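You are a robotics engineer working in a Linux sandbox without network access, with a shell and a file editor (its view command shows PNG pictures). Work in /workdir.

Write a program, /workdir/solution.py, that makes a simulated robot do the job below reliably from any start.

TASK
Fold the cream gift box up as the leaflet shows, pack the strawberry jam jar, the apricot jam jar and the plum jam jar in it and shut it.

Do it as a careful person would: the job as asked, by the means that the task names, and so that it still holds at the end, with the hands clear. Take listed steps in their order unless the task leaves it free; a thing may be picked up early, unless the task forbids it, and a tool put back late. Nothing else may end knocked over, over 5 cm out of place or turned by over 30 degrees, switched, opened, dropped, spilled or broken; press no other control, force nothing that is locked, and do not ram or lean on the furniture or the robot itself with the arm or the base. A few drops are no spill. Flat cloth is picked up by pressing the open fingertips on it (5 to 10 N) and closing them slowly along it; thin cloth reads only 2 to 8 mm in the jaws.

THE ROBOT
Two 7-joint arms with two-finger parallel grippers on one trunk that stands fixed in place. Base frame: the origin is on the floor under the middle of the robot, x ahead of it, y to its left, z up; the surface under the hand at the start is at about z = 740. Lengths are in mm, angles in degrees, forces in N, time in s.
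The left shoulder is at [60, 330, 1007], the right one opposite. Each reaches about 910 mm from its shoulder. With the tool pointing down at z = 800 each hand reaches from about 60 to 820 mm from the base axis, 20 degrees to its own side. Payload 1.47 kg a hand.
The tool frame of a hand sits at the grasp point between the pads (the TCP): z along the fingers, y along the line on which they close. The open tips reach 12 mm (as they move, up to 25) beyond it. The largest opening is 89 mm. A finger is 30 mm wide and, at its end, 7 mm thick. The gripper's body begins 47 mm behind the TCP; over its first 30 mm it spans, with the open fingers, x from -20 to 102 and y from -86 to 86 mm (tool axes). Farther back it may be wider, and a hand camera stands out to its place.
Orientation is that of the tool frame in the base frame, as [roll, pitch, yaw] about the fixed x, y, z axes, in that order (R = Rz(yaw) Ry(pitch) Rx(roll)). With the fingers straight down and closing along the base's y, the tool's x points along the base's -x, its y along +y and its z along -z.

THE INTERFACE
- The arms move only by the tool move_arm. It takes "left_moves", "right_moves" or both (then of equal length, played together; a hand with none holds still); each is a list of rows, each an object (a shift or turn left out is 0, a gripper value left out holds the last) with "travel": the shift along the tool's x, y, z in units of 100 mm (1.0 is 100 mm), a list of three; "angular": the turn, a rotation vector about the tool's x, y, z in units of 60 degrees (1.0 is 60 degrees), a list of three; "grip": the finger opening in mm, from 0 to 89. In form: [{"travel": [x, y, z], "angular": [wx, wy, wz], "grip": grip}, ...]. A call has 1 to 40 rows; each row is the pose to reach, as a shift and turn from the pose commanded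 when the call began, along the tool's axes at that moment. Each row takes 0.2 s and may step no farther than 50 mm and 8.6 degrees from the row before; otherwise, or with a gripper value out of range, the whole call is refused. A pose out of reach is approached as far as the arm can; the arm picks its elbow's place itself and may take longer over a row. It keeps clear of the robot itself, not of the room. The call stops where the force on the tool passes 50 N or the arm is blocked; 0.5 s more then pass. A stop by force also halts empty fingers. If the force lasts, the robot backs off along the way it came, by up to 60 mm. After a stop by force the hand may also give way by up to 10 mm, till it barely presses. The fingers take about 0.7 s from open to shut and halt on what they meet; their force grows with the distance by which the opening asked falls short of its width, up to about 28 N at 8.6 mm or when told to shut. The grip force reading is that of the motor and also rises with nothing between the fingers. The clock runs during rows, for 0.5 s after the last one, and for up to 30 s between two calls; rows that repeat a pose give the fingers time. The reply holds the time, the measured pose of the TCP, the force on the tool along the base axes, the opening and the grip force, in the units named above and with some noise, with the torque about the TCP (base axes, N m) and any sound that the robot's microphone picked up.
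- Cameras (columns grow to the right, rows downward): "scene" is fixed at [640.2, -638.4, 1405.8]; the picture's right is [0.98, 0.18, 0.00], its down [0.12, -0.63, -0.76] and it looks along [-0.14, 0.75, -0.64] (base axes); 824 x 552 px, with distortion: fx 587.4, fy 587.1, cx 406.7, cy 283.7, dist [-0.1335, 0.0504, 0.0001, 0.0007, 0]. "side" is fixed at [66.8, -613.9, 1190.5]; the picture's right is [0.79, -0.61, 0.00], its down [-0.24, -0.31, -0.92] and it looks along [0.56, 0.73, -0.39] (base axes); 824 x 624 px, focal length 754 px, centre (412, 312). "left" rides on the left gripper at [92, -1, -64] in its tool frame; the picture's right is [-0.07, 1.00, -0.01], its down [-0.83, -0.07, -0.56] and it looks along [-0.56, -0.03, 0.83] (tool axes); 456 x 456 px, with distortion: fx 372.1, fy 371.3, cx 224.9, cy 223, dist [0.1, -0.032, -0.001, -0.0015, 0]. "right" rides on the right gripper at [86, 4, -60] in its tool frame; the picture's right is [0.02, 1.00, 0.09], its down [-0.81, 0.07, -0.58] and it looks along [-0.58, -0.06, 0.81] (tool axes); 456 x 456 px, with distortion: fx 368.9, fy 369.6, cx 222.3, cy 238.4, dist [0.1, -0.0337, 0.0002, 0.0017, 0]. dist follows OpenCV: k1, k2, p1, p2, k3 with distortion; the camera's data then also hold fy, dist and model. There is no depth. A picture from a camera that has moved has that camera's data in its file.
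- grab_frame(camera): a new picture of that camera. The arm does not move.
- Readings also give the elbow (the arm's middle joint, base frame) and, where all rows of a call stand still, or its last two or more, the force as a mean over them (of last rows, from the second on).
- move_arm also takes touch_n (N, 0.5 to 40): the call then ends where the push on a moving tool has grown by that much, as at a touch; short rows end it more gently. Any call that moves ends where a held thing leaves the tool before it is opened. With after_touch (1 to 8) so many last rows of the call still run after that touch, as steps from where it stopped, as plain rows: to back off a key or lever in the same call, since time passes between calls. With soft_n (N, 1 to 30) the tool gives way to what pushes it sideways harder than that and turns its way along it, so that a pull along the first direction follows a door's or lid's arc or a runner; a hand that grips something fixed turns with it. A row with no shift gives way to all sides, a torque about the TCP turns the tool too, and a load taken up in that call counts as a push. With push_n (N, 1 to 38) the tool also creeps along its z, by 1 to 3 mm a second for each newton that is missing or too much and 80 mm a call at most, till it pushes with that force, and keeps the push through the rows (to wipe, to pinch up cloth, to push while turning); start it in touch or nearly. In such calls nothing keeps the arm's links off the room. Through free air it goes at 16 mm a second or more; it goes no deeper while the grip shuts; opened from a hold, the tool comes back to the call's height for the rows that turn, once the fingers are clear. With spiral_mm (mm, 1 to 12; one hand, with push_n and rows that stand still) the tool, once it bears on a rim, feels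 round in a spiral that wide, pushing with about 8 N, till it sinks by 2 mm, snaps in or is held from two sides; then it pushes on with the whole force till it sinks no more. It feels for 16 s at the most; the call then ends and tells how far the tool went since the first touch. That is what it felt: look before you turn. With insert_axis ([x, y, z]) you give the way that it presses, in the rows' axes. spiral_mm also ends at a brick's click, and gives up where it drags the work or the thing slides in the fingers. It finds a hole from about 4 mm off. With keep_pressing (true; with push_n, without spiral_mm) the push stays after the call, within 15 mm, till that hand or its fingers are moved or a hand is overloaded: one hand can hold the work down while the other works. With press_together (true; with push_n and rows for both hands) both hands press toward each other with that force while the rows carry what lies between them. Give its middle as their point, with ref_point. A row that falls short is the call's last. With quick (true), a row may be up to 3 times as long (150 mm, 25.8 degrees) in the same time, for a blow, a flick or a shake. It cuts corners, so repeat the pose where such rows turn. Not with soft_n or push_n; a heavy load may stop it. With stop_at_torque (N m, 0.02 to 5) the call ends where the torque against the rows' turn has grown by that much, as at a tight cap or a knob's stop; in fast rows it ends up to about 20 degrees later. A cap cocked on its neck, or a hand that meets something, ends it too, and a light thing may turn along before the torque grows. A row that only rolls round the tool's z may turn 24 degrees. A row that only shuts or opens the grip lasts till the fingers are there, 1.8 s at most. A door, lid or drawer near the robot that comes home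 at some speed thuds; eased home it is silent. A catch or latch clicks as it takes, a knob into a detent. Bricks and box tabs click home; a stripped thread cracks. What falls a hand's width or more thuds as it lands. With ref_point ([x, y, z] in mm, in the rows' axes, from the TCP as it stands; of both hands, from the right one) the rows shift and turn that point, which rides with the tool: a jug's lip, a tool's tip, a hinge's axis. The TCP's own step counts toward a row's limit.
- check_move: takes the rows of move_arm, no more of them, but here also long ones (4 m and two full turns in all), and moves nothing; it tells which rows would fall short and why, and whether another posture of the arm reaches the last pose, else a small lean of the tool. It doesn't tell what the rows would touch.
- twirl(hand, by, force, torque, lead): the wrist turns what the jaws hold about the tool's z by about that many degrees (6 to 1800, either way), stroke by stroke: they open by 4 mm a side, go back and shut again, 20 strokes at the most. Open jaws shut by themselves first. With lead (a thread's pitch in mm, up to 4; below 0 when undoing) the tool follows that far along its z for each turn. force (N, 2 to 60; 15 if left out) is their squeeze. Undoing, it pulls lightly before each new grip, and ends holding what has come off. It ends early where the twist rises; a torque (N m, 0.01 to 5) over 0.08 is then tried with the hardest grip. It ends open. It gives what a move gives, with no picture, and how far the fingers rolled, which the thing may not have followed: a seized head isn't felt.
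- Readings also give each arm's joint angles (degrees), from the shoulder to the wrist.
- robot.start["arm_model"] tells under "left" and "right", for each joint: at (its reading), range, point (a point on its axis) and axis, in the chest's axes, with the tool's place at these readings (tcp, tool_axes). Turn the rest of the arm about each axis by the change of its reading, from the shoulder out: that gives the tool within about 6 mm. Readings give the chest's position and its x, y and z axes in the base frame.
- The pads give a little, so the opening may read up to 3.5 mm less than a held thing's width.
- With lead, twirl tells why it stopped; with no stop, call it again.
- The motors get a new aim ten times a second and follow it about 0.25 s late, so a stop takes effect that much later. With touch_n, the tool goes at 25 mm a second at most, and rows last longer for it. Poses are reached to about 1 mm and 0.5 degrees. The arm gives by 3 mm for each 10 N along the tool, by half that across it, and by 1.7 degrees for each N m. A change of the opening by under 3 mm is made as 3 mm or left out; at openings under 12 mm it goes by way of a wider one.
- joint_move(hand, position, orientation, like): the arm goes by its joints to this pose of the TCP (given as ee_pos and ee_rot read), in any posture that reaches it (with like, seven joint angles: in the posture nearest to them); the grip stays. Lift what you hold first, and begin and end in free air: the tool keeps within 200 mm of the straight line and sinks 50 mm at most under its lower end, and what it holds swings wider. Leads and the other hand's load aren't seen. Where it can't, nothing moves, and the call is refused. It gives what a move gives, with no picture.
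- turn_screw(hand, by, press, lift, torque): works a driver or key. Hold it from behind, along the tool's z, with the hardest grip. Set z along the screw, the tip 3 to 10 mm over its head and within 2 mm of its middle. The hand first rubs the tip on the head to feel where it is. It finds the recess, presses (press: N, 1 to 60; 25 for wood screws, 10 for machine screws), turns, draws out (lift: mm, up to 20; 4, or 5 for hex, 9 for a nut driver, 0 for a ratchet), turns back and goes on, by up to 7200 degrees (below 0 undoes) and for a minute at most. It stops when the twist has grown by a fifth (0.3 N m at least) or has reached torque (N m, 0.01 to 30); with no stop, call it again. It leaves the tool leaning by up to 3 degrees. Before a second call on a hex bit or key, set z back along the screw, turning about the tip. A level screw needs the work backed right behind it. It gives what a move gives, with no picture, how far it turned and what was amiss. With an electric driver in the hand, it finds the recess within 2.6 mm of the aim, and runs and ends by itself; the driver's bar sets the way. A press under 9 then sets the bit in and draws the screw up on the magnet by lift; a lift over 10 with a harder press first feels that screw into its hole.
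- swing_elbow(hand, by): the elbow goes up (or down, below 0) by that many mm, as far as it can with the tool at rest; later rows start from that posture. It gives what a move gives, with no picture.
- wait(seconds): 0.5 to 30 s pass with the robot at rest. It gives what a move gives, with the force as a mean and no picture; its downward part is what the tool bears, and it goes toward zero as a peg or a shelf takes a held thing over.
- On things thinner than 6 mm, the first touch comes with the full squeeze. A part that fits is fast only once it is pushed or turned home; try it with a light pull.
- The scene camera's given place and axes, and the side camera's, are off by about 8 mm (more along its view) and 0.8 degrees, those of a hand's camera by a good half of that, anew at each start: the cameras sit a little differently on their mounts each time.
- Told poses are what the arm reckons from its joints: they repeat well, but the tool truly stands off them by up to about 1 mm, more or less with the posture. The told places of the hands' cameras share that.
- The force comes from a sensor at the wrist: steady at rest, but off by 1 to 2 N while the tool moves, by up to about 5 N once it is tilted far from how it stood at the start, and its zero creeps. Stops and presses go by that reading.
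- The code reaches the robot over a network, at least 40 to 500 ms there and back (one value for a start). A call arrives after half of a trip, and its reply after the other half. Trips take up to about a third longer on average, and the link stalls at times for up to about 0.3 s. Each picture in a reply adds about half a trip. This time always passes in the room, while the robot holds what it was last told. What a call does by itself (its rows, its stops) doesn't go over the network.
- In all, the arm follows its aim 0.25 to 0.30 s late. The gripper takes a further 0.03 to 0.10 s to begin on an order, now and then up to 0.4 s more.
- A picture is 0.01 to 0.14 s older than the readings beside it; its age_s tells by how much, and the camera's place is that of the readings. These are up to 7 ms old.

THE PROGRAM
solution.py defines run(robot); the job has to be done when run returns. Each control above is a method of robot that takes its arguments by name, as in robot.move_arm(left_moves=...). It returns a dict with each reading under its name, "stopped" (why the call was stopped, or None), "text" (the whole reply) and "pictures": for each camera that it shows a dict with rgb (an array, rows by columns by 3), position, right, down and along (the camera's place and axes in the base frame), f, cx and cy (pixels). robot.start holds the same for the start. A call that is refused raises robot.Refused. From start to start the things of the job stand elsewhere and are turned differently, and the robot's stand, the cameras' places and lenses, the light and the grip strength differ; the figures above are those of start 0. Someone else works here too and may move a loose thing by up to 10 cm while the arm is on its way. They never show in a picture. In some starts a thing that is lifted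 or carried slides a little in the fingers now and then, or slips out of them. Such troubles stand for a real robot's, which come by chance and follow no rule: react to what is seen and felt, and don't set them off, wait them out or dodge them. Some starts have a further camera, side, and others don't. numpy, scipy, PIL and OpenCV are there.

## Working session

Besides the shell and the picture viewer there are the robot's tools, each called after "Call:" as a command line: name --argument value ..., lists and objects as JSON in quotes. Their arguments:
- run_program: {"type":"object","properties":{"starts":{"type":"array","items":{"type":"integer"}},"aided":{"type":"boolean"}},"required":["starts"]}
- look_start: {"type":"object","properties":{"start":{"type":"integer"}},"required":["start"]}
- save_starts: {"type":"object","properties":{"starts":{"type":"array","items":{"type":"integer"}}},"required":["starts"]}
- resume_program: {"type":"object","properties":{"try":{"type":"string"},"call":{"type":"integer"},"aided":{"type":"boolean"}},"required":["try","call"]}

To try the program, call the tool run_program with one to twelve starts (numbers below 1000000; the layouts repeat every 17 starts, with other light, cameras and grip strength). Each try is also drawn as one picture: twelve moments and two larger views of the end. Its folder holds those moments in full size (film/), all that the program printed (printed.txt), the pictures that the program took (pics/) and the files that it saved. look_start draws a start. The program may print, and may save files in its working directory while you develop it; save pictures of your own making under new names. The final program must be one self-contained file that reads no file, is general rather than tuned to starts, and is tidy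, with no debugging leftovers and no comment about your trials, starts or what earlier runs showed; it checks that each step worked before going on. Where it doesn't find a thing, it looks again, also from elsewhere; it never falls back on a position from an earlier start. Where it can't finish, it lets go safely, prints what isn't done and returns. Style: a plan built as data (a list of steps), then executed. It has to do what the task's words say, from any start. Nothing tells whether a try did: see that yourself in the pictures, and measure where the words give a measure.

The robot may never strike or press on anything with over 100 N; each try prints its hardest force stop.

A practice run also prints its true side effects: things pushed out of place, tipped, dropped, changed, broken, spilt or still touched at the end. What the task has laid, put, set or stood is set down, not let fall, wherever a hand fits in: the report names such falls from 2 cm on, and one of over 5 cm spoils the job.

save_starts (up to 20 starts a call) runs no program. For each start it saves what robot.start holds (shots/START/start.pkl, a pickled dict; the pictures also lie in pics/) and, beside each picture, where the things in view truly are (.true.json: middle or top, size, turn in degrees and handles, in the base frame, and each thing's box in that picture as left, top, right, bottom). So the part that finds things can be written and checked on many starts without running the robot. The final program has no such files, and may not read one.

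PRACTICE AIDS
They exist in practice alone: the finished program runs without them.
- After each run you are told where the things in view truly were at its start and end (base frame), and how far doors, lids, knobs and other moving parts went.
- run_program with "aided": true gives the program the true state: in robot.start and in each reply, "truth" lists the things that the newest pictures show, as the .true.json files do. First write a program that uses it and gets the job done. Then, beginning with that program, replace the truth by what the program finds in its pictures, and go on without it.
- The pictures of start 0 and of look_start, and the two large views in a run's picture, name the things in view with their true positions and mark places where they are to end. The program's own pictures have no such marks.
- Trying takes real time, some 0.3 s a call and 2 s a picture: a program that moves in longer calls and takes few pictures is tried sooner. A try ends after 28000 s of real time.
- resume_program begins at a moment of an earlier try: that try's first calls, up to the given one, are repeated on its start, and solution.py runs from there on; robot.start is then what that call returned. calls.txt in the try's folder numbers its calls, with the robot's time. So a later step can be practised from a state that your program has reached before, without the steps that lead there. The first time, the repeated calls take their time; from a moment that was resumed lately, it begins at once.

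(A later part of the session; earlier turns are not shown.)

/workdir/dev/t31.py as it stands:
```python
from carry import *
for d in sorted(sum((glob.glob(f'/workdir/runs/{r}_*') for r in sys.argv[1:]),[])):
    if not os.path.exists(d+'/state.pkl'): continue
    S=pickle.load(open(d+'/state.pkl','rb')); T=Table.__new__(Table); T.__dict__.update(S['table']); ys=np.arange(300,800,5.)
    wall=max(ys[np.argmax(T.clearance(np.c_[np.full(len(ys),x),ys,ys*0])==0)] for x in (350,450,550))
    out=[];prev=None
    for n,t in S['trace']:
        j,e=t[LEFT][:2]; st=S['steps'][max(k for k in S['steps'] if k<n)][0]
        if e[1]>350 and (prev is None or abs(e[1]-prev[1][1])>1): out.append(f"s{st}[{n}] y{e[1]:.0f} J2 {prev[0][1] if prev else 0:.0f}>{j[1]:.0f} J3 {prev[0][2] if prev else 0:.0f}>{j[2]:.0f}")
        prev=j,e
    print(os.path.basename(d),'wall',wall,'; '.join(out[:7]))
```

Call:
run_program --starts '[20009,20114,20217,20320,20423,20527,20637,20753,20861,20976]'

```text
start 20009: the program ran to its end; ended at 1089 s after 706 calls; force stops 0; side effects: none; picture: runs/096_start20009/film.png
truly, at the start (base frame, mm): cream gift box middle [449.0, -71.0, 742.0], turned -92.0 degrees; strawberry jam jar middle [683.0, 112.0, 760.0], turned -90.0 degrees; cream gift box inside top [453.0, -72.0, 743.0], turned -92.0 degrees; apricot jam jar middle [536.0, 233.0, 760.0], turned -123.0 degrees; plum jam jar middle [613.0, 230.0, 760.0], turned 74.0 degrees; cream gift box right outer wall middle [444.0, -194.0, 742.0], turned to -0.0 degrees (shut 90.0, open 0.0); cream gift box right wall top middle [443.0, -226.0, 742.0], turned to 0.0 degrees (shut 90.0, open 0.0); cream gift box right front ear middle [360.0, -183.0, 742.0], turned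 to -0.0 degrees (shut 90.0, open 0.0); cream gift box right back ear middle [528.0, -189.0, 742.0], turned to 0.0 degrees (shut 90.0, open 0.0); cream gift box front wall middle [364.0, -68.0, 742.0], turned to 0.0 degrees (shut 90.0, open 0.0); cream gift box right inner wall middle [441.0, -258.0, 742.0], turned to 0.0 degrees (shut 90.0, open 0.0); cream gift box back wall middle [534.0, -75.0, 742.0], turned to -0.0 degrees (shut 90.0, open 0.0); cream gift box right lid wing middle [615.0, -181.0, 742.0], turned to 0.0 degrees (shut 90.0, open 0.0); cream gift box lid middle [618.0, -78.0, 742.0], turned to -0.0 degrees (shut 90.0, open 0.0); cream gift box left outer wall middle [454.0, 51.0, 742.0], turned to -0.0 degrees (shut 90.0, open 0.0); cream gift box left front ear middle [369.0, 47.0, 742.0], turned to -0.0 degrees (shut 90.0, open 0.0)
truly, at the end (base frame, mm): cream gift box middle [451.0, -17.0, 742.0], turned -89.0 degrees; cream gift box right wall top middle [453.0, -107.0, 799.0], turned to 92.7 degrees (shut 90.0, open 0.0); cream gift box right front ear middle [421.0, -107.0, 770.0], turned to 89.5 degrees (shut 90.0, open 0.0); cream gift box right lid wing middle [453.0, -99.0, 776.0], turned to 89.9 degrees (shut 90.0, open 0.0); cream gift box right outer wall middle [453.0, -110.0, 771.0], turned to 89.5 degrees (shut 90.0, open 0.0); cream gift box right inner wall middle [453.0, -103.0, 771.0], turned to 86.6 degrees (shut 90.0, open 0.0); cream gift box left wall top middle [450.0, 73.0, 799.0], turned to 92.7 degrees (shut 90.0, open 0.0); cream gift box lid middle [452.0, -17.0, 797.0], turned to 91.4 degrees (shut 90.0, open 0.0); cream gift box front wall middle [394.0, -18.0, 770.0], turned to 89.2 degrees (shut 90.0, open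 0.0); cream gift box tuck flap middle [398.0, -18.0, 770.0], turned to 88.2 degrees (shut 90.0, open 0.0); cream gift box left outer wall middle [450.0, 77.0, 771.0], turned to 89.5 degrees (shut 90.0, open 0.0); cream gift box left lid wing middle [451.0, 65.0, 776.0], turned to 90.1 degrees (shut 90.0, open 0.0); cream gift box left inner wall middle [450.0, 70.0, 771.0], turned to 86.6 degrees (shut 90.0, open 0.0); cream gift box back wall middle [507.0, -16.0, 771.0], turned to 90.9 degrees (shut 90.0, open 0.0); mixer handle middle [375.0, -390.0, 756.0], turned 42.0 degrees; thrust ring middle [452.0, -458.0, 745.0], turned -103.0 degrees
truly, parts that move: cream gift box right outer wall turns from 90 (shut) to 0 (open) degrees: -0 at the start, -0 to 90.4 on the way, 89.5 at the end; cream gift box right wall top turns from 90 (shut) to 0 (open) degrees: 0 at the start, 0 to 99.1 on the way, 92.7 at the end; cream gift box right front ear turns from 90 (shut) to 0 (open) degrees: -0 at the start, -75.3 to 158.9 on the way, 89.5 at the end; cream gift box right back ear turns from 90 (shut) to 0 (open) degrees: 0 at the start, -78.8 to 155.1 on the way, 89.5 at the end; cream gift box front wall turns from 90 (shut) to 0 (open) degrees: 0 at the start, 0 to 161.8 on the way, 89.2 at the end; cream gift box right inner wall turns from 90 (shut) to 0 (open) degrees: 0 at the start, 0 to 108.7 on the way, 86.6 at the end; cream gift box back wall turns from 90 (shut) to 0 (open) degrees: -0 at the start, -0 to 163.3 on the way, 90.9 at the end; cream gift box right lid wing turns from 90 (shut) to 0 (open) degrees: 0 at the start, -1.1 to 171.7 on the way, 89.9 at the end

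start 20114: the program ran to its end; ended at 916 s after 720 calls; force stops 0; side effects: none; picture: runs/096_start20114/film.png
truly, at the start (base frame, mm): cream gift box middle [428.0, -1.0, 748.0], turned -84.0 degrees; strawberry jam jar middle [484.0, 277.0, 767.0], turned 33.0 degrees; cream gift box inside top [432.0, -1.0, 750.0], turned -84.0 degrees; apricot jam jar middle [556.0, 214.0, 767.0], turned -111.0 degrees; plum jam jar middle [643.0, 232.0, 767.0], turned -16.0 degrees; cream gift box right outer wall middle [440.0, -123.0, 748.0], turned to -0.0 degrees (shut 90.0, open 0.0); cream gift box right back ear middle [523.0, -107.0, 748.0], turned to 0.0 degrees (shut 90.0, open 0.0); cream gift box back wall middle [513.0, 7.0, 748.0], turned to -0.0 degrees (shut 90.0, open 0.0); cream gift box right wall top middle [443.0, -155.0, 748.0], turned to 0.0 degrees (shut 90.0, open 0.0); cream gift box right front ear middle [356.0, -124.0, 748.0], turned to -0.0 degrees (shut 90.0, open 0.0); cream gift box right inner wall middle [446.0, -187.0, 748.0], turned to 0.0 degrees (shut 90.0, open 0.0); cream gift box front wall middle [343.0, -10.0, 748.0], turned to 0.0 degrees (shut 90.0, open 0.0); cream gift box left inner wall middle [410.0, 184.0, 748.0], turned to 0.0 degrees (shut 90.0, open 0.0); cream gift box right lid wing middle [608.0, -87.0, 748.0], turned to 0.0 degrees (shut 90.0, open 0.0); cream gift box left wall top middle [413.0, 153.0, 748.0], turned to 0.0 degrees (shut 90.0, open 0.0); cream gift box lid middle [597.0, 15.0, 748.0], turned to -0.0 degrees (shut 90.0, open 0.0)
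truly, at the end (base frame, mm): cream gift box middle [438.0, -8.0, 748.0], turned -90.0 degrees; cream gift box right wall top middle [438.0, -98.0, 806.0], turned to 92.8 degrees (shut 90.0, open 0.0); cream gift box right front ear middle [406.0, -98.0, 776.0], turned to 89.5 degrees (shut 90.0, open 0.0); cream gift box right lid wing middle [438.0, -90.0, 783.0], turned to 89.5 degrees (shut 90.0, open 0.0); cream gift box right outer wall middle [438.0, -102.0, 778.0], turned to 89.5 degrees (shut 90.0, open 0.0); cream gift box right inner wall middle [438.0, -95.0, 778.0], turned to 86.5 degrees (shut 90.0, open 0.0); cream gift box lid middle [438.0, -8.0, 804.0], turned to 91.3 degrees (shut 90.0, open 0.0); cream gift box left wall top middle [437.0, 82.0, 806.0], turned to 92.7 degrees (shut 90.0, open 0.0); cream gift box front wall middle [381.0, -8.0, 777.0], turned to 89.2 degrees (shut 90.0, open 0.0); cream gift box tuck flap middle [384.0, -8.0, 777.0], turned to 88.2 degrees (shut 90.0, open 0.0); cream gift box left outer wall middle [437.0, 85.0, 778.0], turned to 89.5 degrees (shut 90.0, open 0.0); cream gift box left lid wing middle [438.0, 74.0, 783.0], turned to 89.6 degrees (shut 90.0, open 0.0); cream gift box left inner wall middle [437.0, 78.0, 778.0], turned to 86.6 degrees (shut 90.0, open 0.0); cream gift box back wall middle [494.0, -8.0, 778.0], turned to 90.9 degrees (shut 90.0, open 0.0); new cartridge middle [383.0, -376.0, 786.0], turned -67.0 degrees; mixer handle middle [285.0, -441.0, 765.0], turned -5.0 degrees
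truly, parts that move: cream gift box right outer wall turns from 90 (shut) to 0 (open) degrees: -0 at the start, -0 to 90.4 on the way, 89.5 at the end; cream gift box right back ear turns from 90 (shut) to 0 (open) degrees: 0 at the start, -78.8 to 157.8 on the way, 89.5 at the end; cream gift box back wall turns from 90 (shut) to 0 (open) degrees: -0 at the start, -0 to 163.1 on the way, 90.9 at the end; cream gift box right wall top turns from 90 (shut) to 0 (open) degrees: 0 at the start, 0 to 98.9 on the way, 92.8 at the end; cream gift box right front ear turns from 90 (shut) to 0 (open) degrees: -0 at the start, -76.9 to 159.8 on the way, 89.5 at the end; cream gift box right inner wall turns from 90 (shut) to 0 (open) degrees: 0 at the start, 0 to 108.8 on the way, 86.5 at the end; cream gift box front wall turns from 90 (shut) to 0 (open) degrees: 0 at the start, 0 to 162.4 on the way, 89.2 at the end; cream gift box left inner wall turns from 90 (shut) to 0 (open) degrees: 0 at the start, 0 to 110.2 on the way, 86.6 at the end

start 20217: the program ran to its end; ended at 975 s after 732 calls; force stops 0; side effects: none; picture: runs/096_start20217/film.png
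truly, at the start (base frame, mm): cream gift box middle [448.0, -57.0, 741.0], turned -70.0 degrees; strawberry jam jar middle [594.0, 364.0, 760.0], turned 137.0 degrees; cream gift box inside top [451.0, -56.0, 742.0], turned -70.0 degrees; apricot jam jar middle [309.0, 169.0, 760.0], turned -164.0 degrees; plum jam jar middle [558.0, 188.0, 760.0], turned -108.0 degrees; cream gift box back wall middle [528.0, -28.0, 741.0], turned to -0.0 degrees (shut 90.0, open 0.0); cream gift box front wall middle [367.0, -86.0, 741.0], turned to 0.0 degrees (shut 90.0, open 0.0); cream gift box right outer wall middle [489.0, -172.0, 741.0], turned to -0.0 degrees (shut 90.0, open 0.0); cream gift box right back ear middle [566.0, -136.0, 741.0], turned to 0.0 degrees (shut 90.0, open 0.0); cream gift box left outer wall middle [406.0, 58.0, 741.0], turned to -0.0 degrees (shut 90.0, open 0.0); cream gift box right front ear middle [408.0, -194.0, 741.0], turned to -0.0 degrees (shut 90.0, open 0.0); cream gift box right wall top middle [500.0, -203.0, 741.0], turned to 0.0 degrees (shut 90.0, open 0.0); cream gift box left back ear middle [487.0, 79.0, 741.0], turned to 0.0 degrees (shut 90.0, open 0.0); cream gift box left front ear middle [329.0, 22.0, 741.0], turned to -0.0 degrees (shut 90.0, open 0.0); cream gift box lid middle [607.0, 1.0, 741.0], turned to -0.0 degrees (shut 90.0, open 0.0); cream gift box left wall top middle [395.0, 88.0, 741.0], turned to 0.0 degrees (shut 90.0, open 0.0)
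truly, at the end (base frame, mm): cream gift box middle [445.0, 14.0, 741.0], turned -87.0 degrees; cream gift box right wall top middle [451.0, -76.0, 799.0], turned to 92.7 degrees (shut 90.0, open 0.0); cream gift box right front ear middle [419.0, -78.0, 769.0], turned to 89.5 degrees (shut 90.0, open 0.0); cream gift box right lid wing middle [451.0, -68.0, 776.0], turned to 89.8 degrees (shut 90.0, open 0.0); cream gift box right outer wall middle [451.0, -79.0, 770.0], turned to 89.5 degrees (shut 90.0, open 0.0); cream gift box right inner wall middle [451.0, -72.0, 770.0], turned to 86.5 degrees (shut 90.0, open 0.0); cream gift box lid middle [446.0, 14.0, 797.0], turned to 91.1 degrees (shut 90.0, open 0.0); cream gift box left wall top middle [440.0, 104.0, 799.0], turned to 92.7 degrees (shut 90.0, open 0.0); cream gift box front wall middle [389.0, 11.0, 770.0], turned to 89.2 degrees (shut 90.0, open 0.0); cream gift box tuck flap middle [392.0, 11.0, 770.0], turned to 88.5 degrees (shut 90.0, open 0.0); cream gift box left outer wall middle [440.0, 108.0, 770.0], turned to 89.5 degrees (shut 90.0, open 0.0); cream gift box left lid wing middle [441.0, 96.0, 776.0], turned to 89.0 degrees (shut 90.0, open 0.0); cream gift box left inner wall middle [440.0, 100.0, 770.0], turned to 86.6 degrees (shut 90.0, open 0.0); cream gift box back wall middle [501.0, 18.0, 770.0], turned to 90.7 degrees (shut 90.0, open 0.0); thrust ring middle [419.0, -380.0, 744.0], turned -131.0 degrees; mixer handle middle [300.0, -461.0, 757.0], turned -57.0 degrees
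truly, parts that move: cream gift box back wall turns from 90 (shut) to 0 (open) degrees: -0 at the start, -0 to 163 on the way, 90.7 at the end; cream gift box front wall turns from 90 (shut) to 0 (open) degrees: 0 at the start, 0 to 162.2 on the way, 89.2 at the end; cream gift box right outer wall turns from 90 (shut) to 0 (open) degrees: -0 at the start, -0 to 90.4 on the way, 89.5 at the end; cream gift box right back ear turns from 90 (shut) to 0 (open) degrees: 0 at the start, -78.8 to 155.1 on the way, 89.5 at the end; cream gift box left outer wall turns from 90 (shut) to 0 (open) degrees: -0 at the start, -0 to 90.4 on the way, 89.5 at the end; cream gift box right front ear turns from 90 (shut) to 0 (open) degrees: -0 at the start, -76.4 to 158.2 on the way, 89.5 at the end; cream gift box right wall top turns from 90 (shut) to 0 (open) degrees: 0 at the start, 0 to 98.5 on the way, 92.7 at the end; cream gift box left back ear turns from 90 (shut) to 0 (open) degrees: 0 at the start, -78.8 to 154.1 on the way, 89.5 at the end

start 20320: the program ran to its end; ended at 928 s after 713 calls; force stops 0; side effects: none; picture: runs/096_start20320/film.png
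truly, at the start (base frame, mm): cream gift box middle [412.0, 33.0, 745.0], turned -90.0 degrees; strawberry jam jar middle [427.0, 409.0, 763.0], turned -43.0 degrees; cream gift box inside top [416.0, 33.0, 746.0], turned -90.0 degrees; apricot jam jar middle [534.0, 313.0, 763.0], turned -121.0 degrees; plum jam jar middle [614.0, 370.0, 763.0], turned 37.0 degrees; cream gift box back wall middle [498.0, 32.0, 745.0], turned to -0.0 degrees (shut 90.0, open 0.0); cream gift box lid middle [582.0, 32.0, 745.0], turned to -0.0 degrees (shut 90.0, open 0.0); cream gift box right lid wing middle [582.0, -71.0, 745.0], turned to 0.0 degrees (shut 90.0, open 0.0); cream gift box right back ear middle [496.0, -83.0, 745.0], turned to 0.0 degrees (shut 90.0, open 0.0); cream gift box tuck flap middle [662.0, 31.0, 745.0], turned to -0.0 degrees (shut 90.0, open 0.0); cream gift box left lid wing middle [583.0, 135.0, 745.0], turned to 0.0 degrees (shut 90.0, open 0.0); cream gift box left back ear middle [497.0, 147.0, 745.0], turned to 0.0 degrees (shut 90.0, open 0.0); cream gift box right outer wall middle [412.0, -90.0, 745.0], turned to -0.0 degrees (shut 90.0, open 0.0); cream gift box right wall top middle [411.0, -122.0, 745.0], turned to 0.0 degrees (shut 90.0, open 0.0); cream gift box left outer wall middle [413.0, 155.0, 745.0], turned to -0.0 degrees (shut 90.0, open 0.0); gift box leaflet middle [819.0, -13.0, 876.0], turned -84.0 degrees
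truly, at the end (base frame, mm): cream gift box middle [420.0, 89.0, 745.0], turned -90.0 degrees; cream gift box right wall top middle [420.0, -1.0, 803.0], turned to 92.8 degrees (shut 90.0, open 0.0); cream gift box right front ear middle [388.0, -2.0, 773.0], turned to 89.5 degrees (shut 90.0, open 0.0); cream gift box right lid wing middle [421.0, 6.0, 779.0], turned to 88.9 degrees (shut 90.0, open 0.0); cream gift box right outer wall middle [420.0, -5.0, 774.0], turned to 89.5 degrees (shut 90.0, open 0.0); cream gift box right inner wall middle [420.0, 2.0, 774.0], turned to 86.5 degrees (shut 90.0, open 0.0); cream gift box left wall top middle [419.0, 179.0, 803.0], turned to 92.8 degrees (shut 90.0, open 0.0); cream gift box lid middle [420.0, 89.0, 801.0], turned to 91.1 degrees (shut 90.0, open 0.0); cream gift box front wall middle [363.0, 88.0, 773.0], turned to 89.3 degrees (shut 90.0, open 0.0); cream gift box tuck flap middle [366.0, 89.0, 773.0], turned to 88.4 degrees (shut 90.0, open 0.0); cream gift box left outer wall middle [419.0, 182.0, 774.0], turned to 89.5 degrees (shut 90.0, open 0.0); cream gift box left lid wing middle [420.0, 171.0, 779.0], turned to 88.9 degrees (shut 90.0, open 0.0); cream gift box left inner wall middle [419.0, 175.0, 774.0], turned to 86.5 degrees (shut 90.0, open 0.0); cream gift box back wall middle [476.0, 89.0, 774.0], turned to 91.1 degrees (shut 90.0, open 0.0); thrust ring middle [420.0, -295.0, 748.0], turned -104.0 degrees; mixer handle middle [348.0, -378.0, 761.0], turned -3.0 degrees
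truly, parts that move: cream gift box back wall turns from 90 (shut) to 0 (open) degrees: -0 at the start, -0 to 163.1 on the way, 91.1 at the end; cream gift box lid turns from 90 (shut) to 0 (open) degrees: -0 at the start, -1.3 to 91.1 on the way, 91.1 at the end; cream gift box right lid wing turns from 90 (shut) to 0 (open) degrees: 0 at the start, -2.3 to 171.6 on the way, 88.9 at the end; cream gift box right back ear turns from 90 (shut) to 0 (open) degrees: 0 at the start, -78.8 to 156.3 on the way, 89.5 at the end; cream gift box tuck flap turns from 90 (shut) to 0 (open) degrees: -0 at the start, -1 to 108.4 on the way, 88.4 at the end; cream gift box left lid wing turns from 90 (shut) to 0 (open) degrees: 0 at the start, 0 to 171.1 on the way, 88.9 at the end; cream gift box left back ear turns from 90 (shut) to 0 (open) degrees: 0 at the start, -78.8 to 154.5 on the way, 89.5 at the end; cream gift box right outer wall turns from 90 (shut) to 0 (open) degrees: -0 at the start, -2.8 to 90.4 on the way, 89.5 at the end

start 20423: the program ran to its end; ended at 35 s after 40 calls; force stops 0; side effects: none; picture: runs/096_start20423/film.png
truly, at the start (base frame, mm): cream gift box middle [468.0, -100.0, 737.0], turned -95.0 degrees; strawberry jam jar middle [633.0, 334.0, 754.0], turned -119.0 degrees; cream gift box inside top [472.0, -100.0, 738.0], turned -95.0 degrees; apricot jam jar middle [428.0, 387.0, 754.0], turned -32.0 degrees; plum jam jar middle [647.0, 236.0, 754.0], turned -134.0 degrees; cream gift box back wall middle [553.0, -107.0, 737.0], turned to -0.0 degrees (shut 90.0, open 0.0); cream gift box front wall middle [383.0, -92.0, 737.0], turned to 0.0 degrees (shut 90.0, open 0.0); cream gift box right outer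 wall middle [457.0, -222.0, 737.0], turned to -0.0 degrees (shut 90.0, open 0.0); cream gift box right back ear middle [541.0, -222.0, 737.0], turned to 0.0 degrees (shut 90.0, open 0.0); cream gift box left outer wall middle [479.0, 22.0, 737.0], turned to -0.0 degrees (shut 90.0, open 0.0); cream gift box left back ear middle [562.0, 7.0, 737.0], turned to 0.0 degrees (shut 90.0, open 0.0); cream gift box lid middle [637.0, -115.0, 737.0], turned to -0.0 degrees (shut 90.0, open 0.0); cream gift box right wall top middle [454.0, -254.0, 737.0], turned to 0.0 degrees (shut 90.0, open 0.0); cream gift box left wall top middle [482.0, 55.0, 737.0], turned to 0.0 degrees (shut 90.0, open 0.0); cream gift box right front ear middle [374.0, -206.0, 737.0], turned to -0.0 degrees (shut 90.0, open 0.0); cream gift box left front ear middle [394.0, 22.0, 737.0], turned to -0.0 degrees (shut 90.0, open 0.0)
truly, at the end (base frame, mm): cream gift box middle [468.0, -100.0, 737.0], turned -95.0 degrees; strawberry jam jar middle [633.0, 334.0, 754.0], turned -119.0 degrees; cream gift box inside top [472.0, -100.0, 738.0], turned -95.0 degrees; apricot jam jar middle [428.0, 387.0, 754.0], turned -32.0 degrees; plum jam jar middle [647.0, 236.0, 754.0], turned -134.0 degrees; cream gift box back wall middle [553.0, -107.0, 737.0], turned to -0.0 degrees (shut 90.0, open 0.0); cream gift box right outer wall middle [457.0, -222.0, 737.0], turned to -0.0 degrees (shut 90.0, open 0.0); cream gift box front wall middle [383.0, -92.0, 737.0], turned to 0.0 degrees (shut 90.0, open 0.0); cream gift box right back ear middle [541.0, -222.0, 737.0], turned to 0.0 degrees (shut 90.0, open 0.0); cream gift box right wall top middle [454.0, -254.0, 737.0], turned to 0.0 degrees (shut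 90.0, open 0.0); cream gift box right front ear middle [374.0, -206.0, 737.0], turned to -0.0 degrees (shut 90.0, open 0.0); cream gift box right inner wall middle [451.0, -286.0, 737.0], turned to 0.0 degrees (shut 90.0, open 0.0); cream gift box left outer wall middle [479.0, 22.0, 737.0], turned to -0.0 degrees (shut 90.0, open 0.0); cream gift box lid middle [637.0, -115.0, 737.0], turned to -0.0 degrees (shut 90.0, open 0.0); cream gift box left back ear middle [562.0, 7.0, 737.0], turned to 0.0 degrees (shut 90.0, open 0.0); cream gift box right lid wing middle [628.0, -218.0, 737.0], turned to 0.0 degrees (shut 90.0, open 0.0)
truly, parts that move: cream gift box back wall turns from 90 (shut) to 0 (open) degrees: -0 at the start, -0 to -0 on the way, -0 at the end; cream gift box front wall turns from 90 (shut) to 0 (open) degrees: 0 at the start, 0 to 0 on the way, 0 at the end; cream gift box right outer wall turns from 90 (shut) to 0 (open) degrees: -0 at the start, -0 to -0 on the way, -0 at the end; cream gift box right back ear turns from 90 (shut) to 0 (open) degrees: 0 at the start, 0 to 0 on the way, 0 at the end; cream gift box left outer wall turns from 90 (shut) to 0 (open) degrees: -0 at the start, -0 to -0 on the way, -0 at the end; cream gift box left back ear turns from 90 (shut) to 0 (open) degrees: 0 at the start, 0 to 0 on the way, 0 at the end; cream gift box lid turns from 90 (shut) to 0 (open) degrees: -0 at the start, -0 to -0 on the way, -0 at the end; cream gift box right wall top turns from 90 (shut) to 0 (open) degrees: 0 at the start, 0 to 0 on the way, 0 at the end

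start 20527: the program ran to its end; ended at 1247 s after 833 calls; force stops 0; side effects: none; picture: runs/096_start20527/film.png
truly, at the start (base frame, mm): cream gift box middle [473.0, -3.0, 742.0], turned 145.0 degrees; strawberry jam jar middle [641.0, 244.0, 760.0], turned -116.0 degrees; cream gift box inside top [471.0, -6.0, 743.0], turned 145.0 degrees; apricot jam jar middle [494.0, 310.0, 760.0], turned 77.0 degrees; plum jam jar middle [342.0, 334.0, 760.0], turned -30.0 degrees; cream gift box back wall middle [424.0, -73.0, 742.0], turned to -0.0 degrees (shut 90.0, open 0.0); cream gift box left back ear middle [520.0, -137.0, 742.0], turned to 0.0 degrees (shut 90.0, open 0.0); cream gift box lid middle [377.0, -142.0, 742.0], turned to -0.0 degrees (shut 90.0, open 0.0); cream gift box left outer wall middle [574.0, -72.0, 742.0], turned to -0.0 degrees (shut 90.0, open 0.0); cream gift box left lid wing middle [461.0, -202.0, 742.0], turned to 0.0 degrees (shut 90.0, open 0.0); cream gift box right back ear middle [331.0, -7.0, 742.0], turned to -0.0 degrees (shut 90.0, open 0.0); cream gift box left wall top middle [601.0, -91.0, 742.0], turned to 0.0 degrees (shut 90.0, open 0.0); cream gift box front wall middle [521.0, 67.0, 742.0], turned to 0.0 degrees (shut 90.0, open 0.0); cream gift box right outer wall middle [372.0, 67.0, 742.0], turned to -0.0 degrees (shut 90.0, open 0.0); cream gift box right lid wing middle [291.0, -85.0, 742.0], turned to 0.0 degrees (shut 90.0, open 0.0); cream gift box left inner wall middle [627.0, -109.0, 742.0], turned to 0.0 degrees (shut 90.0, open 0.0)
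truly, at the end (base frame, mm): cream gift box middle [441.0, 29.0, 742.0], turned -91.0 degrees; cream gift box right wall top middle [440.0, -61.0, 800.0], turned to 92.7 degrees (shut 90.0, open 0.0); cream gift box right front ear middle [408.0, -61.0, 770.0], turned to 89.5 degrees (shut 90.0, open 0.0); cream gift box right lid wing middle [440.0, -53.0, 777.0], turned to 90.1 degrees (shut 90.0, open 0.0); cream gift box right outer wall middle [440.0, -65.0, 771.0], turned to 89.5 degrees (shut 90.0, open 0.0); cream gift box right inner wall middle [440.0, -57.0, 771.0], turned to 86.6 degrees (shut 90.0, open 0.0); cream gift box left wall top middle [443.0, 119.0, 800.0], turned to 92.8 degrees (shut 90.0, open 0.0); cream gift box lid middle [442.0, 29.0, 798.0], turned to 90.7 degrees (shut 90.0, open 0.0); cream gift box tuck flap middle [388.0, 30.0, 771.0], turned to 88.8 degrees (shut 90.0, open 0.0); cream gift box front wall middle [384.0, 30.0, 771.0], turned to 89.2 degrees (shut 90.0, open 0.0); cream gift box left outer wall middle [443.0, 122.0, 771.0], turned to 89.5 degrees (shut 90.0, open 0.0); cream gift box left lid wing middle [443.0, 111.0, 777.0], turned to 89.8 degrees (shut 90.0, open 0.0); cream gift box left inner wall middle [443.0, 115.0, 771.0], turned to 86.5 degrees (shut 90.0, open 0.0); cream gift box back wall middle [497.0, 28.0, 771.0], turned to 90.8 degrees (shut 90.0, open 0.0); mixer handle middle [371.0, -363.0, 758.0], turned -28.0 degrees; thrust ring middle [467.0, -325.0, 745.0], turned -132.0 degrees
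truly, parts that move: cream gift box back wall turns from 90 (shut) to 0 (open) degrees: -0 at the start, -0 to 163.3 on the way, 90.8 at the end; cream gift box left back ear turns from 90 (shut) to 0 (open) degrees: 0 at the start, -78.8 to 156.2 on the way, 89.5 at the end; cream gift box lid turns from 90 (shut) to 0 (open) degrees: -0 at the start, -1.3 to 90.7 on the way, 90.7 at the end; cream gift box left outer wall turns from 90 (shut) to 0 (open) degrees: -0 at the start, -0 to 90.4 on the way, 89.5 at the end; cream gift box left lid wing turns from 90 (shut) to 0 (open) degrees: 0 at the start, -0.4 to 170.6 on the way, 89.8 at the end; cream gift box right back ear turns from 90 (shut) to 0 (open) degrees: -0 at the start, -78.8 to 154.5 on the way, 89.5 at the end; cream gift box left wall top turns from 90 (shut) to 0 (open) degrees: 0 at the start, -0.3 to 94 on the way, 92.8 at the end; cream gift box front wall turns from 90 (shut) to 0 (open) degrees: 0 at the start, 0 to 162.2 on the way, 89.2 at the end

start 20637: the program ran to its end; ended at 936 s after 715 calls; force stops 0; side effects: none; picture: runs/096_start20637/film.png
truly, at the start (base frame, mm): cream gift box middle [521.0, -44.0, 732.0], turned -96.0 degrees; strawberry jam jar middle [699.0, 169.0, 751.0], turned -131.0 degrees; cream gift box inside top [525.0, -44.0, 733.0], turned -96.0 degrees; apricot jam jar middle [599.0, 285.0, 751.0], turned 122.0 degrees; plum jam jar middle [518.0, 259.0, 751.0], turned -104.0 degrees; cream gift box front wall middle [436.0, -34.0, 732.0], turned to 0.0 degrees (shut 90.0, open 0.0); cream gift box right front ear middle [424.0, -148.0, 732.0], turned to -0.0 degrees (shut 90.0, open 0.0); cream gift box right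 outer wall middle [507.0, -165.0, 732.0], turned to -0.0 degrees (shut 90.0, open 0.0); cream gift box right wall top middle [503.0, -198.0, 732.0], turned to 0.0 degrees (shut 90.0, open 0.0); cream gift box right inner wall middle [500.0, -229.0, 732.0], turned to 0.0 degrees (shut 90.0, open 0.0); cream gift box back wall middle [606.0, -53.0, 732.0], turned to -0.0 degrees (shut 90.0, open 0.0); cream gift box right back ear middle [592.0, -167.0, 732.0], turned to 0.0 degrees (shut 90.0, open 0.0); cream gift box left front ear middle [450.0, 80.0, 732.0], turned to -0.0 degrees (shut 90.0, open 0.0); cream gift box left outer wall middle [535.0, 78.0, 732.0], turned to -0.0 degrees (shut 90.0, open 0.0); cream gift box left wall top middle [538.0, 110.0, 732.0], turned to 0.0 degrees (shut 90.0, open 0.0); cream gift box left back ear middle [617.0, 61.0, 732.0], turned to 0.0 degrees (shut 90.0, open 0.0)
truly, at the end (base frame, mm): cream gift box middle [445.0, 34.0, 732.0], turned -90.0 degrees; cream gift box right wall top middle [444.0, -57.0, 789.0], turned to 92.8 degrees (shut 90.0, open 0.0); cream gift box right front ear middle [412.0, -56.0, 760.0], turned to 89.5 degrees (shut 90.0, open 0.0); cream gift box right lid wing middle [445.0, -49.0, 766.0], turned to 88.9 degrees (shut 90.0, open 0.0); cream gift box right outer wall middle [444.0, -60.0, 761.0], turned to 89.5 degrees (shut 90.0, open 0.0); cream gift box right inner wall middle [444.0, -53.0, 761.0], turned to 86.5 degrees (shut 90.0, open 0.0); cream gift box lid middle [446.0, 34.0, 787.0], turned to 91.4 degrees (shut 90.0, open 0.0); cream gift box left wall top middle [446.0, 124.0, 789.0], turned to 92.7 degrees (shut 90.0, open 0.0); cream gift box front wall middle [388.0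, 34.0, 760.0], turned to 89.2 degrees (shut 90.0, open 0.0); cream gift box tuck flap middle [391.0, 34.0, 760.0], turned to 88.2 degrees (shut 90.0, open 0.0); cream gift box left outer wall middle [446.0, 127.0, 761.0], turned to 89.5 degrees (shut 90.0, open 0.0); cream gift box left lid wing middle [446.0, 116.0, 766.0], turned to 89.4 degrees (shut 90.0, open 0.0); cream gift box left inner wall middle [446.0, 120.0, 761.0], turned to 86.6 degrees (shut 90.0, open 0.0); cream gift box back wall middle [501.0, 33.0, 761.0], turned to 90.8 degrees (shut 90.0, open 0.0); mixer handle middle [438.0, -356.0, 746.0], turned 5.0 degrees; thrust ring middle [518.0, -415.0, 735.0], turned -139.0 degrees
truly, parts that move: cream gift box front wall turns from 90 (shut) to 0 (open) degrees: 0 at the start, 0 to 162.3 on the way, 89.2 at the end; cream gift box right front ear turns from 90 (shut) to 0 (open) degrees: -0 at the start, -76.9 to 160 on the way, 89.5 at the end; cream gift box right outer wall turns from 90 (shut) to 0 (open) degrees: -0 at the start, -0 to 90.4 on the way, 89.5 at the end; cream gift box right wall top turns from 90 (shut) to 0 (open) degrees: 0 at the start, 0 to 99.2 on the way, 92.8 at the end; cream gift box right inner wall turns from 90 (shut) to 0 (open) degrees: 0 at the start, 0 to 109.1 on the way, 86.5 at the end; cream gift box back wall turns from 90 (shut) to 0 (open) degrees: -0 at the start, -0 to 163.2 on the way, 90.8 at the end; cream gift box right back ear turns from 90 (shut) to 0 (open) degrees: 0 at the start, -78.8 to 156.3 on the way, 89.5 at the end; cream gift box left front ear turns from 90 (shut) to 0 (open) degrees: -0 at the start, -76.9 to 161.7 on the way, 89.5 at the end

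start 20753: the program ran to its end; ended at 1045 s after 752 calls; force stops 0; side effects: none; picture: runs/096_start20753/film.png
truly, at the start (base frame, mm): cream gift box middle [326.0, -33.0, 750.0], turned -102.0 degrees; strawberry jam jar middle [362.0, 363.0, 768.0], turned -145.0 degrees; cream gift box inside top [330.0, -33.0, 752.0], turned -102.0 degrees; apricot jam jar middle [420.0, 300.0, 768.0], turned 34.0 degrees; plum jam jar middle [537.0, 166.0, 768.0], turned -91.0 degrees; cream gift box lid middle [491.0, -69.0, 750.0], turned to -0.0 degrees (shut 90.0, open 0.0); cream gift box tuck flap middle [570.0, -87.0, 750.0], turned to -0.0 degrees (shut 90.0, open 0.0); cream gift box right lid wing middle [470.0, -170.0, 750.0], turned to 0.0 degrees (shut 90.0, open 0.0); cream gift box back wall middle [410.0, -51.0, 750.0], turned to -0.0 degrees (shut 90.0, open 0.0); cream gift box left lid wing middle [515.0, 31.0, 750.0], turned to 0.0 degrees (shut 90.0, open 0.0); cream gift box right back ear middle [383.0, -163.0, 750.0], turned to 0.0 degrees (shut 90.0, open 0.0); cream gift box left back ear middle [433.0, 61.0, 750.0], turned to 0.0 degrees (shut 90.0, open 0.0); gift box leaflet middle [780.0, -57.0, 881.0], turned -93.0 degrees; cream gift box left inner wall middle [366.0, 150.0, 750.0], turned to 0.0 degrees (shut 90.0, open 0.0); cream gift box left wall top middle [360.0, 119.0, 750.0], turned to 0.0 degrees (shut 90.0, open 0.0); cream gift box right outer wall middle [300.0, -152.0, 750.0], turned to -0.0 degrees (shut 90.0, open 0.0)
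truly, at the end (base frame, mm): cream gift box middle [402.0, 34.0, 750.0], turned -90.0 degrees; cream gift box right wall top middle [401.0, -57.0, 808.0], turned to 92.8 degrees (shut 90.0, open 0.0); cream gift box right front ear middle [369.0, -56.0, 778.0], turned to 89.5 degrees (shut 90.0, open 0.0); cream gift box right lid wing middle [402.0, -48.0, 786.0], turned to 90.2 degrees (shut 90.0, open 0.0); cream gift box right outer wall middle [401.0, -60.0, 779.0], turned to 89.5 degrees (shut 90.0, open 0.0); cream gift box right inner wall middle [401.0, -53.0, 779.0], turned to 86.5 degrees (shut 90.0, open 0.0); cream gift box lid middle [402.0, 34.0, 807.0], turned to 90.2 degrees (shut 90.0, open 0.0); cream gift box left wall top middle [402.0, 124.0, 808.0], turned to 92.7 degrees (shut 90.0, open 0.0); cream gift box tuck flap middle [348.0, 34.0, 780.0], turned to 89.3 degrees (shut 90.0, open 0.0); cream gift box front wall middle [345.0, 34.0, 779.0], turned to 89.2 degrees (shut 90.0, open 0.0); cream gift box left outer wall middle [402.0, 127.0, 779.0], turned to 89.5 degrees (shut 90.0, open 0.0); cream gift box left lid wing middle [402.0, 116.0, 786.0], turned to 89.8 degrees (shut 90.0, open 0.0); cream gift box left inner wall middle [402.0, 120.0, 779.0], turned to 86.6 degrees (shut 90.0, open 0.0); cream gift box back wall middle [458.0, 33.0, 779.0], turned to 90.9 degrees (shut 90.0, open 0.0); new cartridge middle [456.0, -343.0, 787.0], turned -60.0 degrees; cartridge middle [512.0, -375.0, 787.0], turned -97.0 degrees
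truly, parts that move: cream gift box lid turns from 90 (shut) to 0 (open) degrees: -0 at the start, -1.5 to 90.2 on the way, 90.2 at the end; cream gift box tuck flap turns from 90 (shut) to 0 (open) degrees: -0 at the start, -1.3 to 109.8 on the way, 89.3 at the end; cream gift box right lid wing turns from 90 (shut) to 0 (open) degrees: 0 at the start, -2.9 to 172 on the way, 90.2 at the end; cream gift box back wall turns from 90 (shut) to 0 (open) degrees: -0 at the start, -0 to 163.2 on the way, 90.9 at the end; cream gift box left lid wing turns from 90 (shut) to 0 (open) degrees: 0 at the start, 0 to 171.6 on the way, 89.8 at the end; cream gift box right back ear turns from 90 (shut) to 0 (open) degrees: 0 at the start, -78.8 to 157.6 on the way, 89.5 at the end; cream gift box left back ear turns from 90 (shut) to 0 (open) degrees: 0 at the start, -78.8 to 154 on the way, 89.5 at the end; cream gift box left inner wall turns from 90 (shut) to 0 (open) degrees: 0 at the start, 0 to 110.2 on the way, 86.6 at the end

start 20861: the program ran to its end; ended at 830 s after 628 calls; force stops 0; side effects: none; picture: runs/096_start20861/film.png
truly, at the start (base frame, mm): cream gift box middle [570.0, -127.0, 740.0], turned -76.0 degrees; strawberry jam jar middle [673.0, 277.0, 759.0], turned 6.0 degrees; cream gift box inside top [574.0, -126.0, 741.0], turned -76.0 degrees; apricot jam jar middle [625.0, 189.0, 759.0], turned -159.0 degrees; plum jam jar middle [490.0, 185.0, 759.0], turned 67.0 degrees; cream gift box right wall top middle [606.0, -277.0, 740.0], turned to 0.0 degrees (shut 90.0, open 0.0); cream gift box right outer wall middle [599.0, -246.0, 740.0], turned to -0.0 degrees (shut 90.0, open 0.0); cream gift box right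 inner wall middle [614.0, -308.0, 740.0], turned to 0.0 degrees (shut 90.0, open 0.0); cream gift box right front ear middle [515.0, -258.0, 740.0], turned to -0.0 degrees (shut 90.0, open 0.0); cream gift box right back ear middle [679.0, -218.0, 740.0], turned to 0.0 degrees (shut 90.0, open 0.0); thrust ring middle [551.0, -423.0, 743.0], turned -82.0 degrees; cream gift box front wall middle [487.0, -147.0, 740.0], turned to 0.0 degrees (shut 90.0, open 0.0); cream gift box back wall middle [653.0, -106.0, 740.0], turned to -0.0 degrees (shut 90.0, open 0.0); cream gift box right lid wing middle [760.0, -187.0, 740.0], turned to 0.0 degrees (shut 90.0, open 0.0); mixer handle middle [453.0, -468.0, 757.0], turned 8.0 degrees; new cartridge middle [618.0, -505.0, 777.0], turned -138.0 degrees
truly, at the end (base frame, mm): cream gift box middle [492.0, -56.0, 740.0], turned -93.0 degrees; cream gift box right wall top middle [487.0, -146.0, 798.0], turned to 92.8 degrees (shut 90.0, open 0.0); cream gift box right front ear middle [455.0, -145.0, 768.0], turned to 89.5 degrees (shut 90.0, open 0.0); cream gift box right lid wing middle [487.0, -139.0, 775.0], turned to 88.9 degrees (shut 90.0, open 0.0); cream gift box right outer wall middle [487.0, -150.0, 769.0], turned to 89.5 degrees (shut 90.0, open 0.0); cream gift box right inner wall middle [487.0, -143.0, 769.0], turned to 86.5 degrees (shut 90.0, open 0.0); cream gift box left wall top middle [497.0, 34.0, 798.0], turned to 92.8 degrees (shut 90.0, open 0.0); cream gift box lid middle [492.0, -56.0, 797.0], turned to 90.1 degrees (shut 90.0, open 0.0); cream gift box tuck flap middle [438.0, -53.0, 770.0], turned to 89.5 degrees (shut 90.0, open 0.0); cream gift box front wall middle [435.0, -53.0, 769.0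], turned to 89.3 degrees (shut 90.0, open 0.0); cream gift box left outer wall middle [497.0, 37.0, 769.0], turned to 89.5 degrees (shut 90.0, open 0.0); cream gift box left lid wing middle [496.0, 26.0, 775.0], turned to 89.0 degrees (shut 90.0, open 0.0); cream gift box left inner wall middle [496.0, 30.0, 769.0], turned to 86.5 degrees (shut 90.0, open 0.0); cream gift box back wall middle [548.0, -59.0, 769.0], turned to 91.1 degrees (shut 90.0, open 0.0); mixer handle middle [453.0, -468.0, 757.0], turned 8.0 degrees; thrust ring middle [551.0, -423.0, 743.0], turned -82.0 degrees
truly, parts that move: cream gift box right wall top turns from 90 (shut) to 0 (open) degrees: 0 at the start, 0 to 98.6 on the way, 92.8 at the end; cream gift box right outer wall turns from 90 (shut) to 0 (open) degrees: -0 at the start, -0 to 90.4 on the way, 89.5 at the end; cream gift box right inner wall turns from 90 (shut) to 0 (open) degrees: 0 at the start, 0 to 108.9 on the way, 86.5 at the end; cream gift box right front ear turns from 90 (shut) to 0 (open) degrees: -0 at the start, -74.9 to 159.2 on the way, 89.5 at the end; cream gift box right back ear turns from 90 (shut) to 0 (open) degrees: 0 at the start, -78.8 to 155 on the way, 89.5 at the end; cream gift box front wall turns from 90 (shut) to 0 (open) degrees: 0 at the start, 0 to 161.8 on the way, 89.3 at the end; cream gift box back wall turns from 90 (shut) to 0 (open) degrees: -0 at the start, -0 to 163.1 on the way, 91.1 at the end; cream gift box right lid wing turns from 90 (shut) to 0 (open) degrees: 0 at the start, -2.1 to 170.8 on the way, 88.9 at the end

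start 20976: the program ran to its end; ended at 1070 s after 725 calls; force stops 0; side effects: none; picture: runs/096_start20976/film.png
truly, at the start (base frame, mm): cream gift box middle [621.0, -327.0, 749.0], turned -48.0 degrees; strawberry jam jar middle [742.0, -80.0, 768.0], turned -108.0 degrees; cream gift box inside top [624.0, -324.0, 751.0], turned -48.0 degrees; apricot jam jar middle [635.0, -74.0, 768.0], turned -92.0 degrees; plum jam jar middle [798.0, -28.0, 768.0], turned -14.0 degrees; mixer handle middle [287.0, -464.0, 766.0], turned -42.0 degrees; cream gift box left front ear middle [481.0, -299.0, 749.0], turned to -0.0 degrees (shut 90.0, open 0.0); cream gift box front wall middle [558.0, -384.0, 749.0], turned to 0.0 degrees (shut 90.0, open 0.0); cream gift box left outer wall middle [538.0, -236.0, 749.0], turned to -0.0 degrees (shut 90.0, open 0.0); cream gift box left wall top middle [516.0, -212.0, 749.0], turned to 0.0 degrees (shut 90.0, open 0.0); new cartridge middle [419.0, -592.0, 787.0], turned -144.0 degrees; cream gift box left inner wall middle [495.0, -189.0, 749.0], turned to 0.0 degrees (shut 90.0, open 0.0); cartridge middle [488.0, -605.0, 787.0], turned -138.0 degrees; thrust ring middle [309.0, -598.0, 753.0], turned -144.0 degrees; cream gift box right front ear middle [636.0, -469.0, 749.0], turned to -0.0 degrees (shut 90.0, open 0.0); cream gift box left back ear middle [606.0, -185.0, 749.0], turned to 0.0 degrees (shut 90.0, open 0.0)
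truly, at the end (base frame, mm): cream gift box middle [553.0, -265.0, 749.0], turned -84.0 degrees; cream gift box right wall top middle [562.0, -355.0, 807.0], turned to 93.3 degrees (shut 90.0, open 0.0); cream gift box right front ear middle [531.0, -358.0, 777.0], turned to 89.5 degrees (shut 90.0, open 0.0); cream gift box right lid wing middle [562.0, -346.0, 784.0], turned to 90.5 degrees (shut 90.0, open 0.0); cream gift box right outer wall middle [563.0, -358.0, 779.0], turned to 89.5 degrees (shut 90.0, open 0.0); cream gift box right inner wall middle [562.0, -351.0, 779.0], turned to 86.0 degrees (shut 90.0, open 0.0); cream gift box left wall top middle [543.0, -175.0, 807.0], turned to 91.7 degrees (shut 90.0, open 0.0); cream gift box lid middle [553.0, -265.0, 805.0], turned to 91.5 degrees (shut 90.0, open 0.0); cream gift box front wall middle [496.0, -271.0, 778.0], turned to 89.6 degrees (shut 90.0, open 0.0); cream gift box tuck flap middle [499.0, -271.0, 777.0], turned to 88.0 degrees (shut 90.0, open 0.0); cream gift box left outer wall middle [542.0, -172.0, 779.0], turned to 89.5 degrees (shut 90.0, open 0.0); cream gift box left lid wing middle [544.0, -184.0, 784.0], turned to 90.2 degrees (shut 90.0, open 0.0); cream gift box left inner wall middle [543.0, -179.0, 779.0], turned to 87.6 degrees (shut 90.0, open 0.0); cream gift box back wall middle [608.0, -259.0, 779.0], turned to 90.8 degrees (shut 90.0, open 0.0); mixer handle middle [287.0, -464.0, 766.0], turned -42.0 degrees; cartridge middle [488.0, -605.0, 787.0], turned -138.0 degrees
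truly, parts that move: cream gift box left front ear turns from 90 (shut) to 0 (open) degrees: -0 at the start, -77.4 to 162.8 on the way, 89.5 at the end; cream gift box front wall turns from 90 (shut) to 0 (open) degrees: 0 at the start, 0 to 162.5 on the way, 89.6 at the end; cream gift box left outer wall turns from 90 (shut) to 0 (open) degrees: -0 at the start, -0 to 90.5 on the way, 89.5 at the end; cream gift box left wall top turns from 90 (shut) to 0 (open) degrees: 0 at the start, -0.4 to 94 on the way, 91.7 at the end; cream gift box left inner wall turns from 90 (shut) to 0 (open) degrees: 0 at the start, 0 to 110.5 on the way, 87.6 at the end; cream gift box right front ear turns from 90 (shut) to 0 (open) degrees: -0 at the start, -77.4 to 158.7 on the way, 89.5 at the end; cream gift box left back ear turns from 90 (shut) to 0 (open) degrees: 0 at the start, -78.8 to 155.8 on the way, 89.5 at the end; cream gift box back wall turns from 90 (shut) to 0 (open) degrees: -0 at the start, -0 to 163 on the way, 90.8 at the end
```

```bash
cd /workdir; for d in runs/096_*; do echo "== $d"; grep -E "SETBACK|leant|blocked|Not done|folded, packed|Traceback|JAR|J6" $d/log.txt | cut -c1-160; done; cd dev; python3 t31.py 096
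```

```text
== runs/096_start20009
The box is folded, packed and shut.
== runs/096_start20114
The box is folded, packed and shut.
== runs/096_start20217
The box is folded, packed and shut.
== runs/096_start20320
The box is folded, packed and shut.
== runs/096_start20423
   !! 6 stopped stopped in row 7 (left hand): the arm was blocked (forearm on something outside); the commanded pose is now the measured one
   SETBACK stopped in row 7 (left hand): the arm was blocked (forearm on something outside); the commanded pose is now the measured one
Could not find the blank and the jars: stopped in row 7 (left hand): the arm was blocked (forearm on something outside); the commanded pose is now the measured 
   !! 12 stopped stopped in row 2 (left hand): the arm was blocked (forearm on something outside); the commanded pose is now the measured one
   SETBACK stopped in row 2 (left hand): the arm was blocked (forearm on something outside); the commanded pose is now the measured one
Could not find the blank and the jars: stopped in row 2 (left hand): the arm was blocked (forearm on something outside); the commanded pose is now the measured 
   !! 18 stopped stopped in row 2 (left hand): the arm was blocked (forearm on something outside); the commanded pose is now the measured one
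   SETBACK stopped in row 2 (left hand): the arm was blocked (forearm on something outside); the commanded pose is now the measured one
Could not find the blank and the jars: stopped in row 2 (left hand): the arm was blocked (forearm on something outside); the commanded pose is now the measured 
   !! 24 stopped stopped in row 2 (left hand): the arm was blocked (forearm on something outside); the commanded pose is now the measured one
   SETBACK stopped in row 2 (left hand): the arm was blocked (forearm on something outside); the commanded pose is now the measured one
Could not find the blank and the jars: stopped in row 2 (left hand): the arm was blocked (forearm on something outside); the commanded pose is now the measured 
   !! 30 stopped stopped in row 2 (left hand): the arm was blocked (forearm on something outside); the commanded pose is now the measured one
   SETBACK stopped in row 2 (left hand): the arm was blocked (forearm on something outside); the commanded pose is now the measured one
Could not find the blank and the jars: stopped in row 2 (left hand): the arm was blocked (forearm on something outside); the commanded pose is now the measured 
   !! 36 stopped stopped in row 3 (left hand): the arm was blocked (forearm on something outside); the commanded pose is now the measured one
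   SETBACK stopped in row 3 (left hand): the arm was blocked (forearm on something outside); the commanded pose is now the measured one
Could not find the blank and the jars: stopped in row 3 (left hand): the arm was blocked (forearm on something outside); the commanded pose is now the measured 
Not done: find the blank and the jars; set aside the jars that are in the way; slide the blank to the work place; measure the blank closely; hold the base down;
== runs/096_start20527
The box is folded, packed and shut.
== runs/096_start20637
The box is folded, packed and shut.
== runs/096_start20753
The box is folded, packed and shut.
== runs/096_start20861
The box is folded, packed and shut.
== runs/096_start20976
   !! J6 667
   !! J6 668
   !! J6 669
   SETBACK the right hand did not get to its place
The box is folded, packed and shut.
096_start20009 wall 700.0 
096_start20114 wall 505.0 
096_start20217 wall 490.0 s0[1] y384 J2 0>-27 J3 0>-12; s0[6] y368 J2 -27>-22 J3 -12>-10
096_start20320 wall 535.0 s15[266] y379 J2 -1>27 J3 10>9; s15[267] y360 J2 27>29 J3 9>13; s17[296] y351 J2 -4>9 J3 -7>-11; s34[649] y357 J2 -5>12 J3 1>-1; s34[652] y353 J2 10>10 J3 6>0; s35[660] y365 J2 -5>34 J3 0>-0; s38[703] y367 J2 35>33 J3 4>0Traceback (most recent call last):
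  File "/workdir/dev/t31.py", line 4, in <module>
    S=pickle.load(open(d+'/state.pkl','rb')); T=Table.__new__(Table); T.__dict__.update(S['table']); ys=np.arange(300,800,5.)
                                                                      ~~~~~~~~~~~~~~~~~^^^^^^^^^^^^
TypeError: 'NoneType' object is not iterable
```

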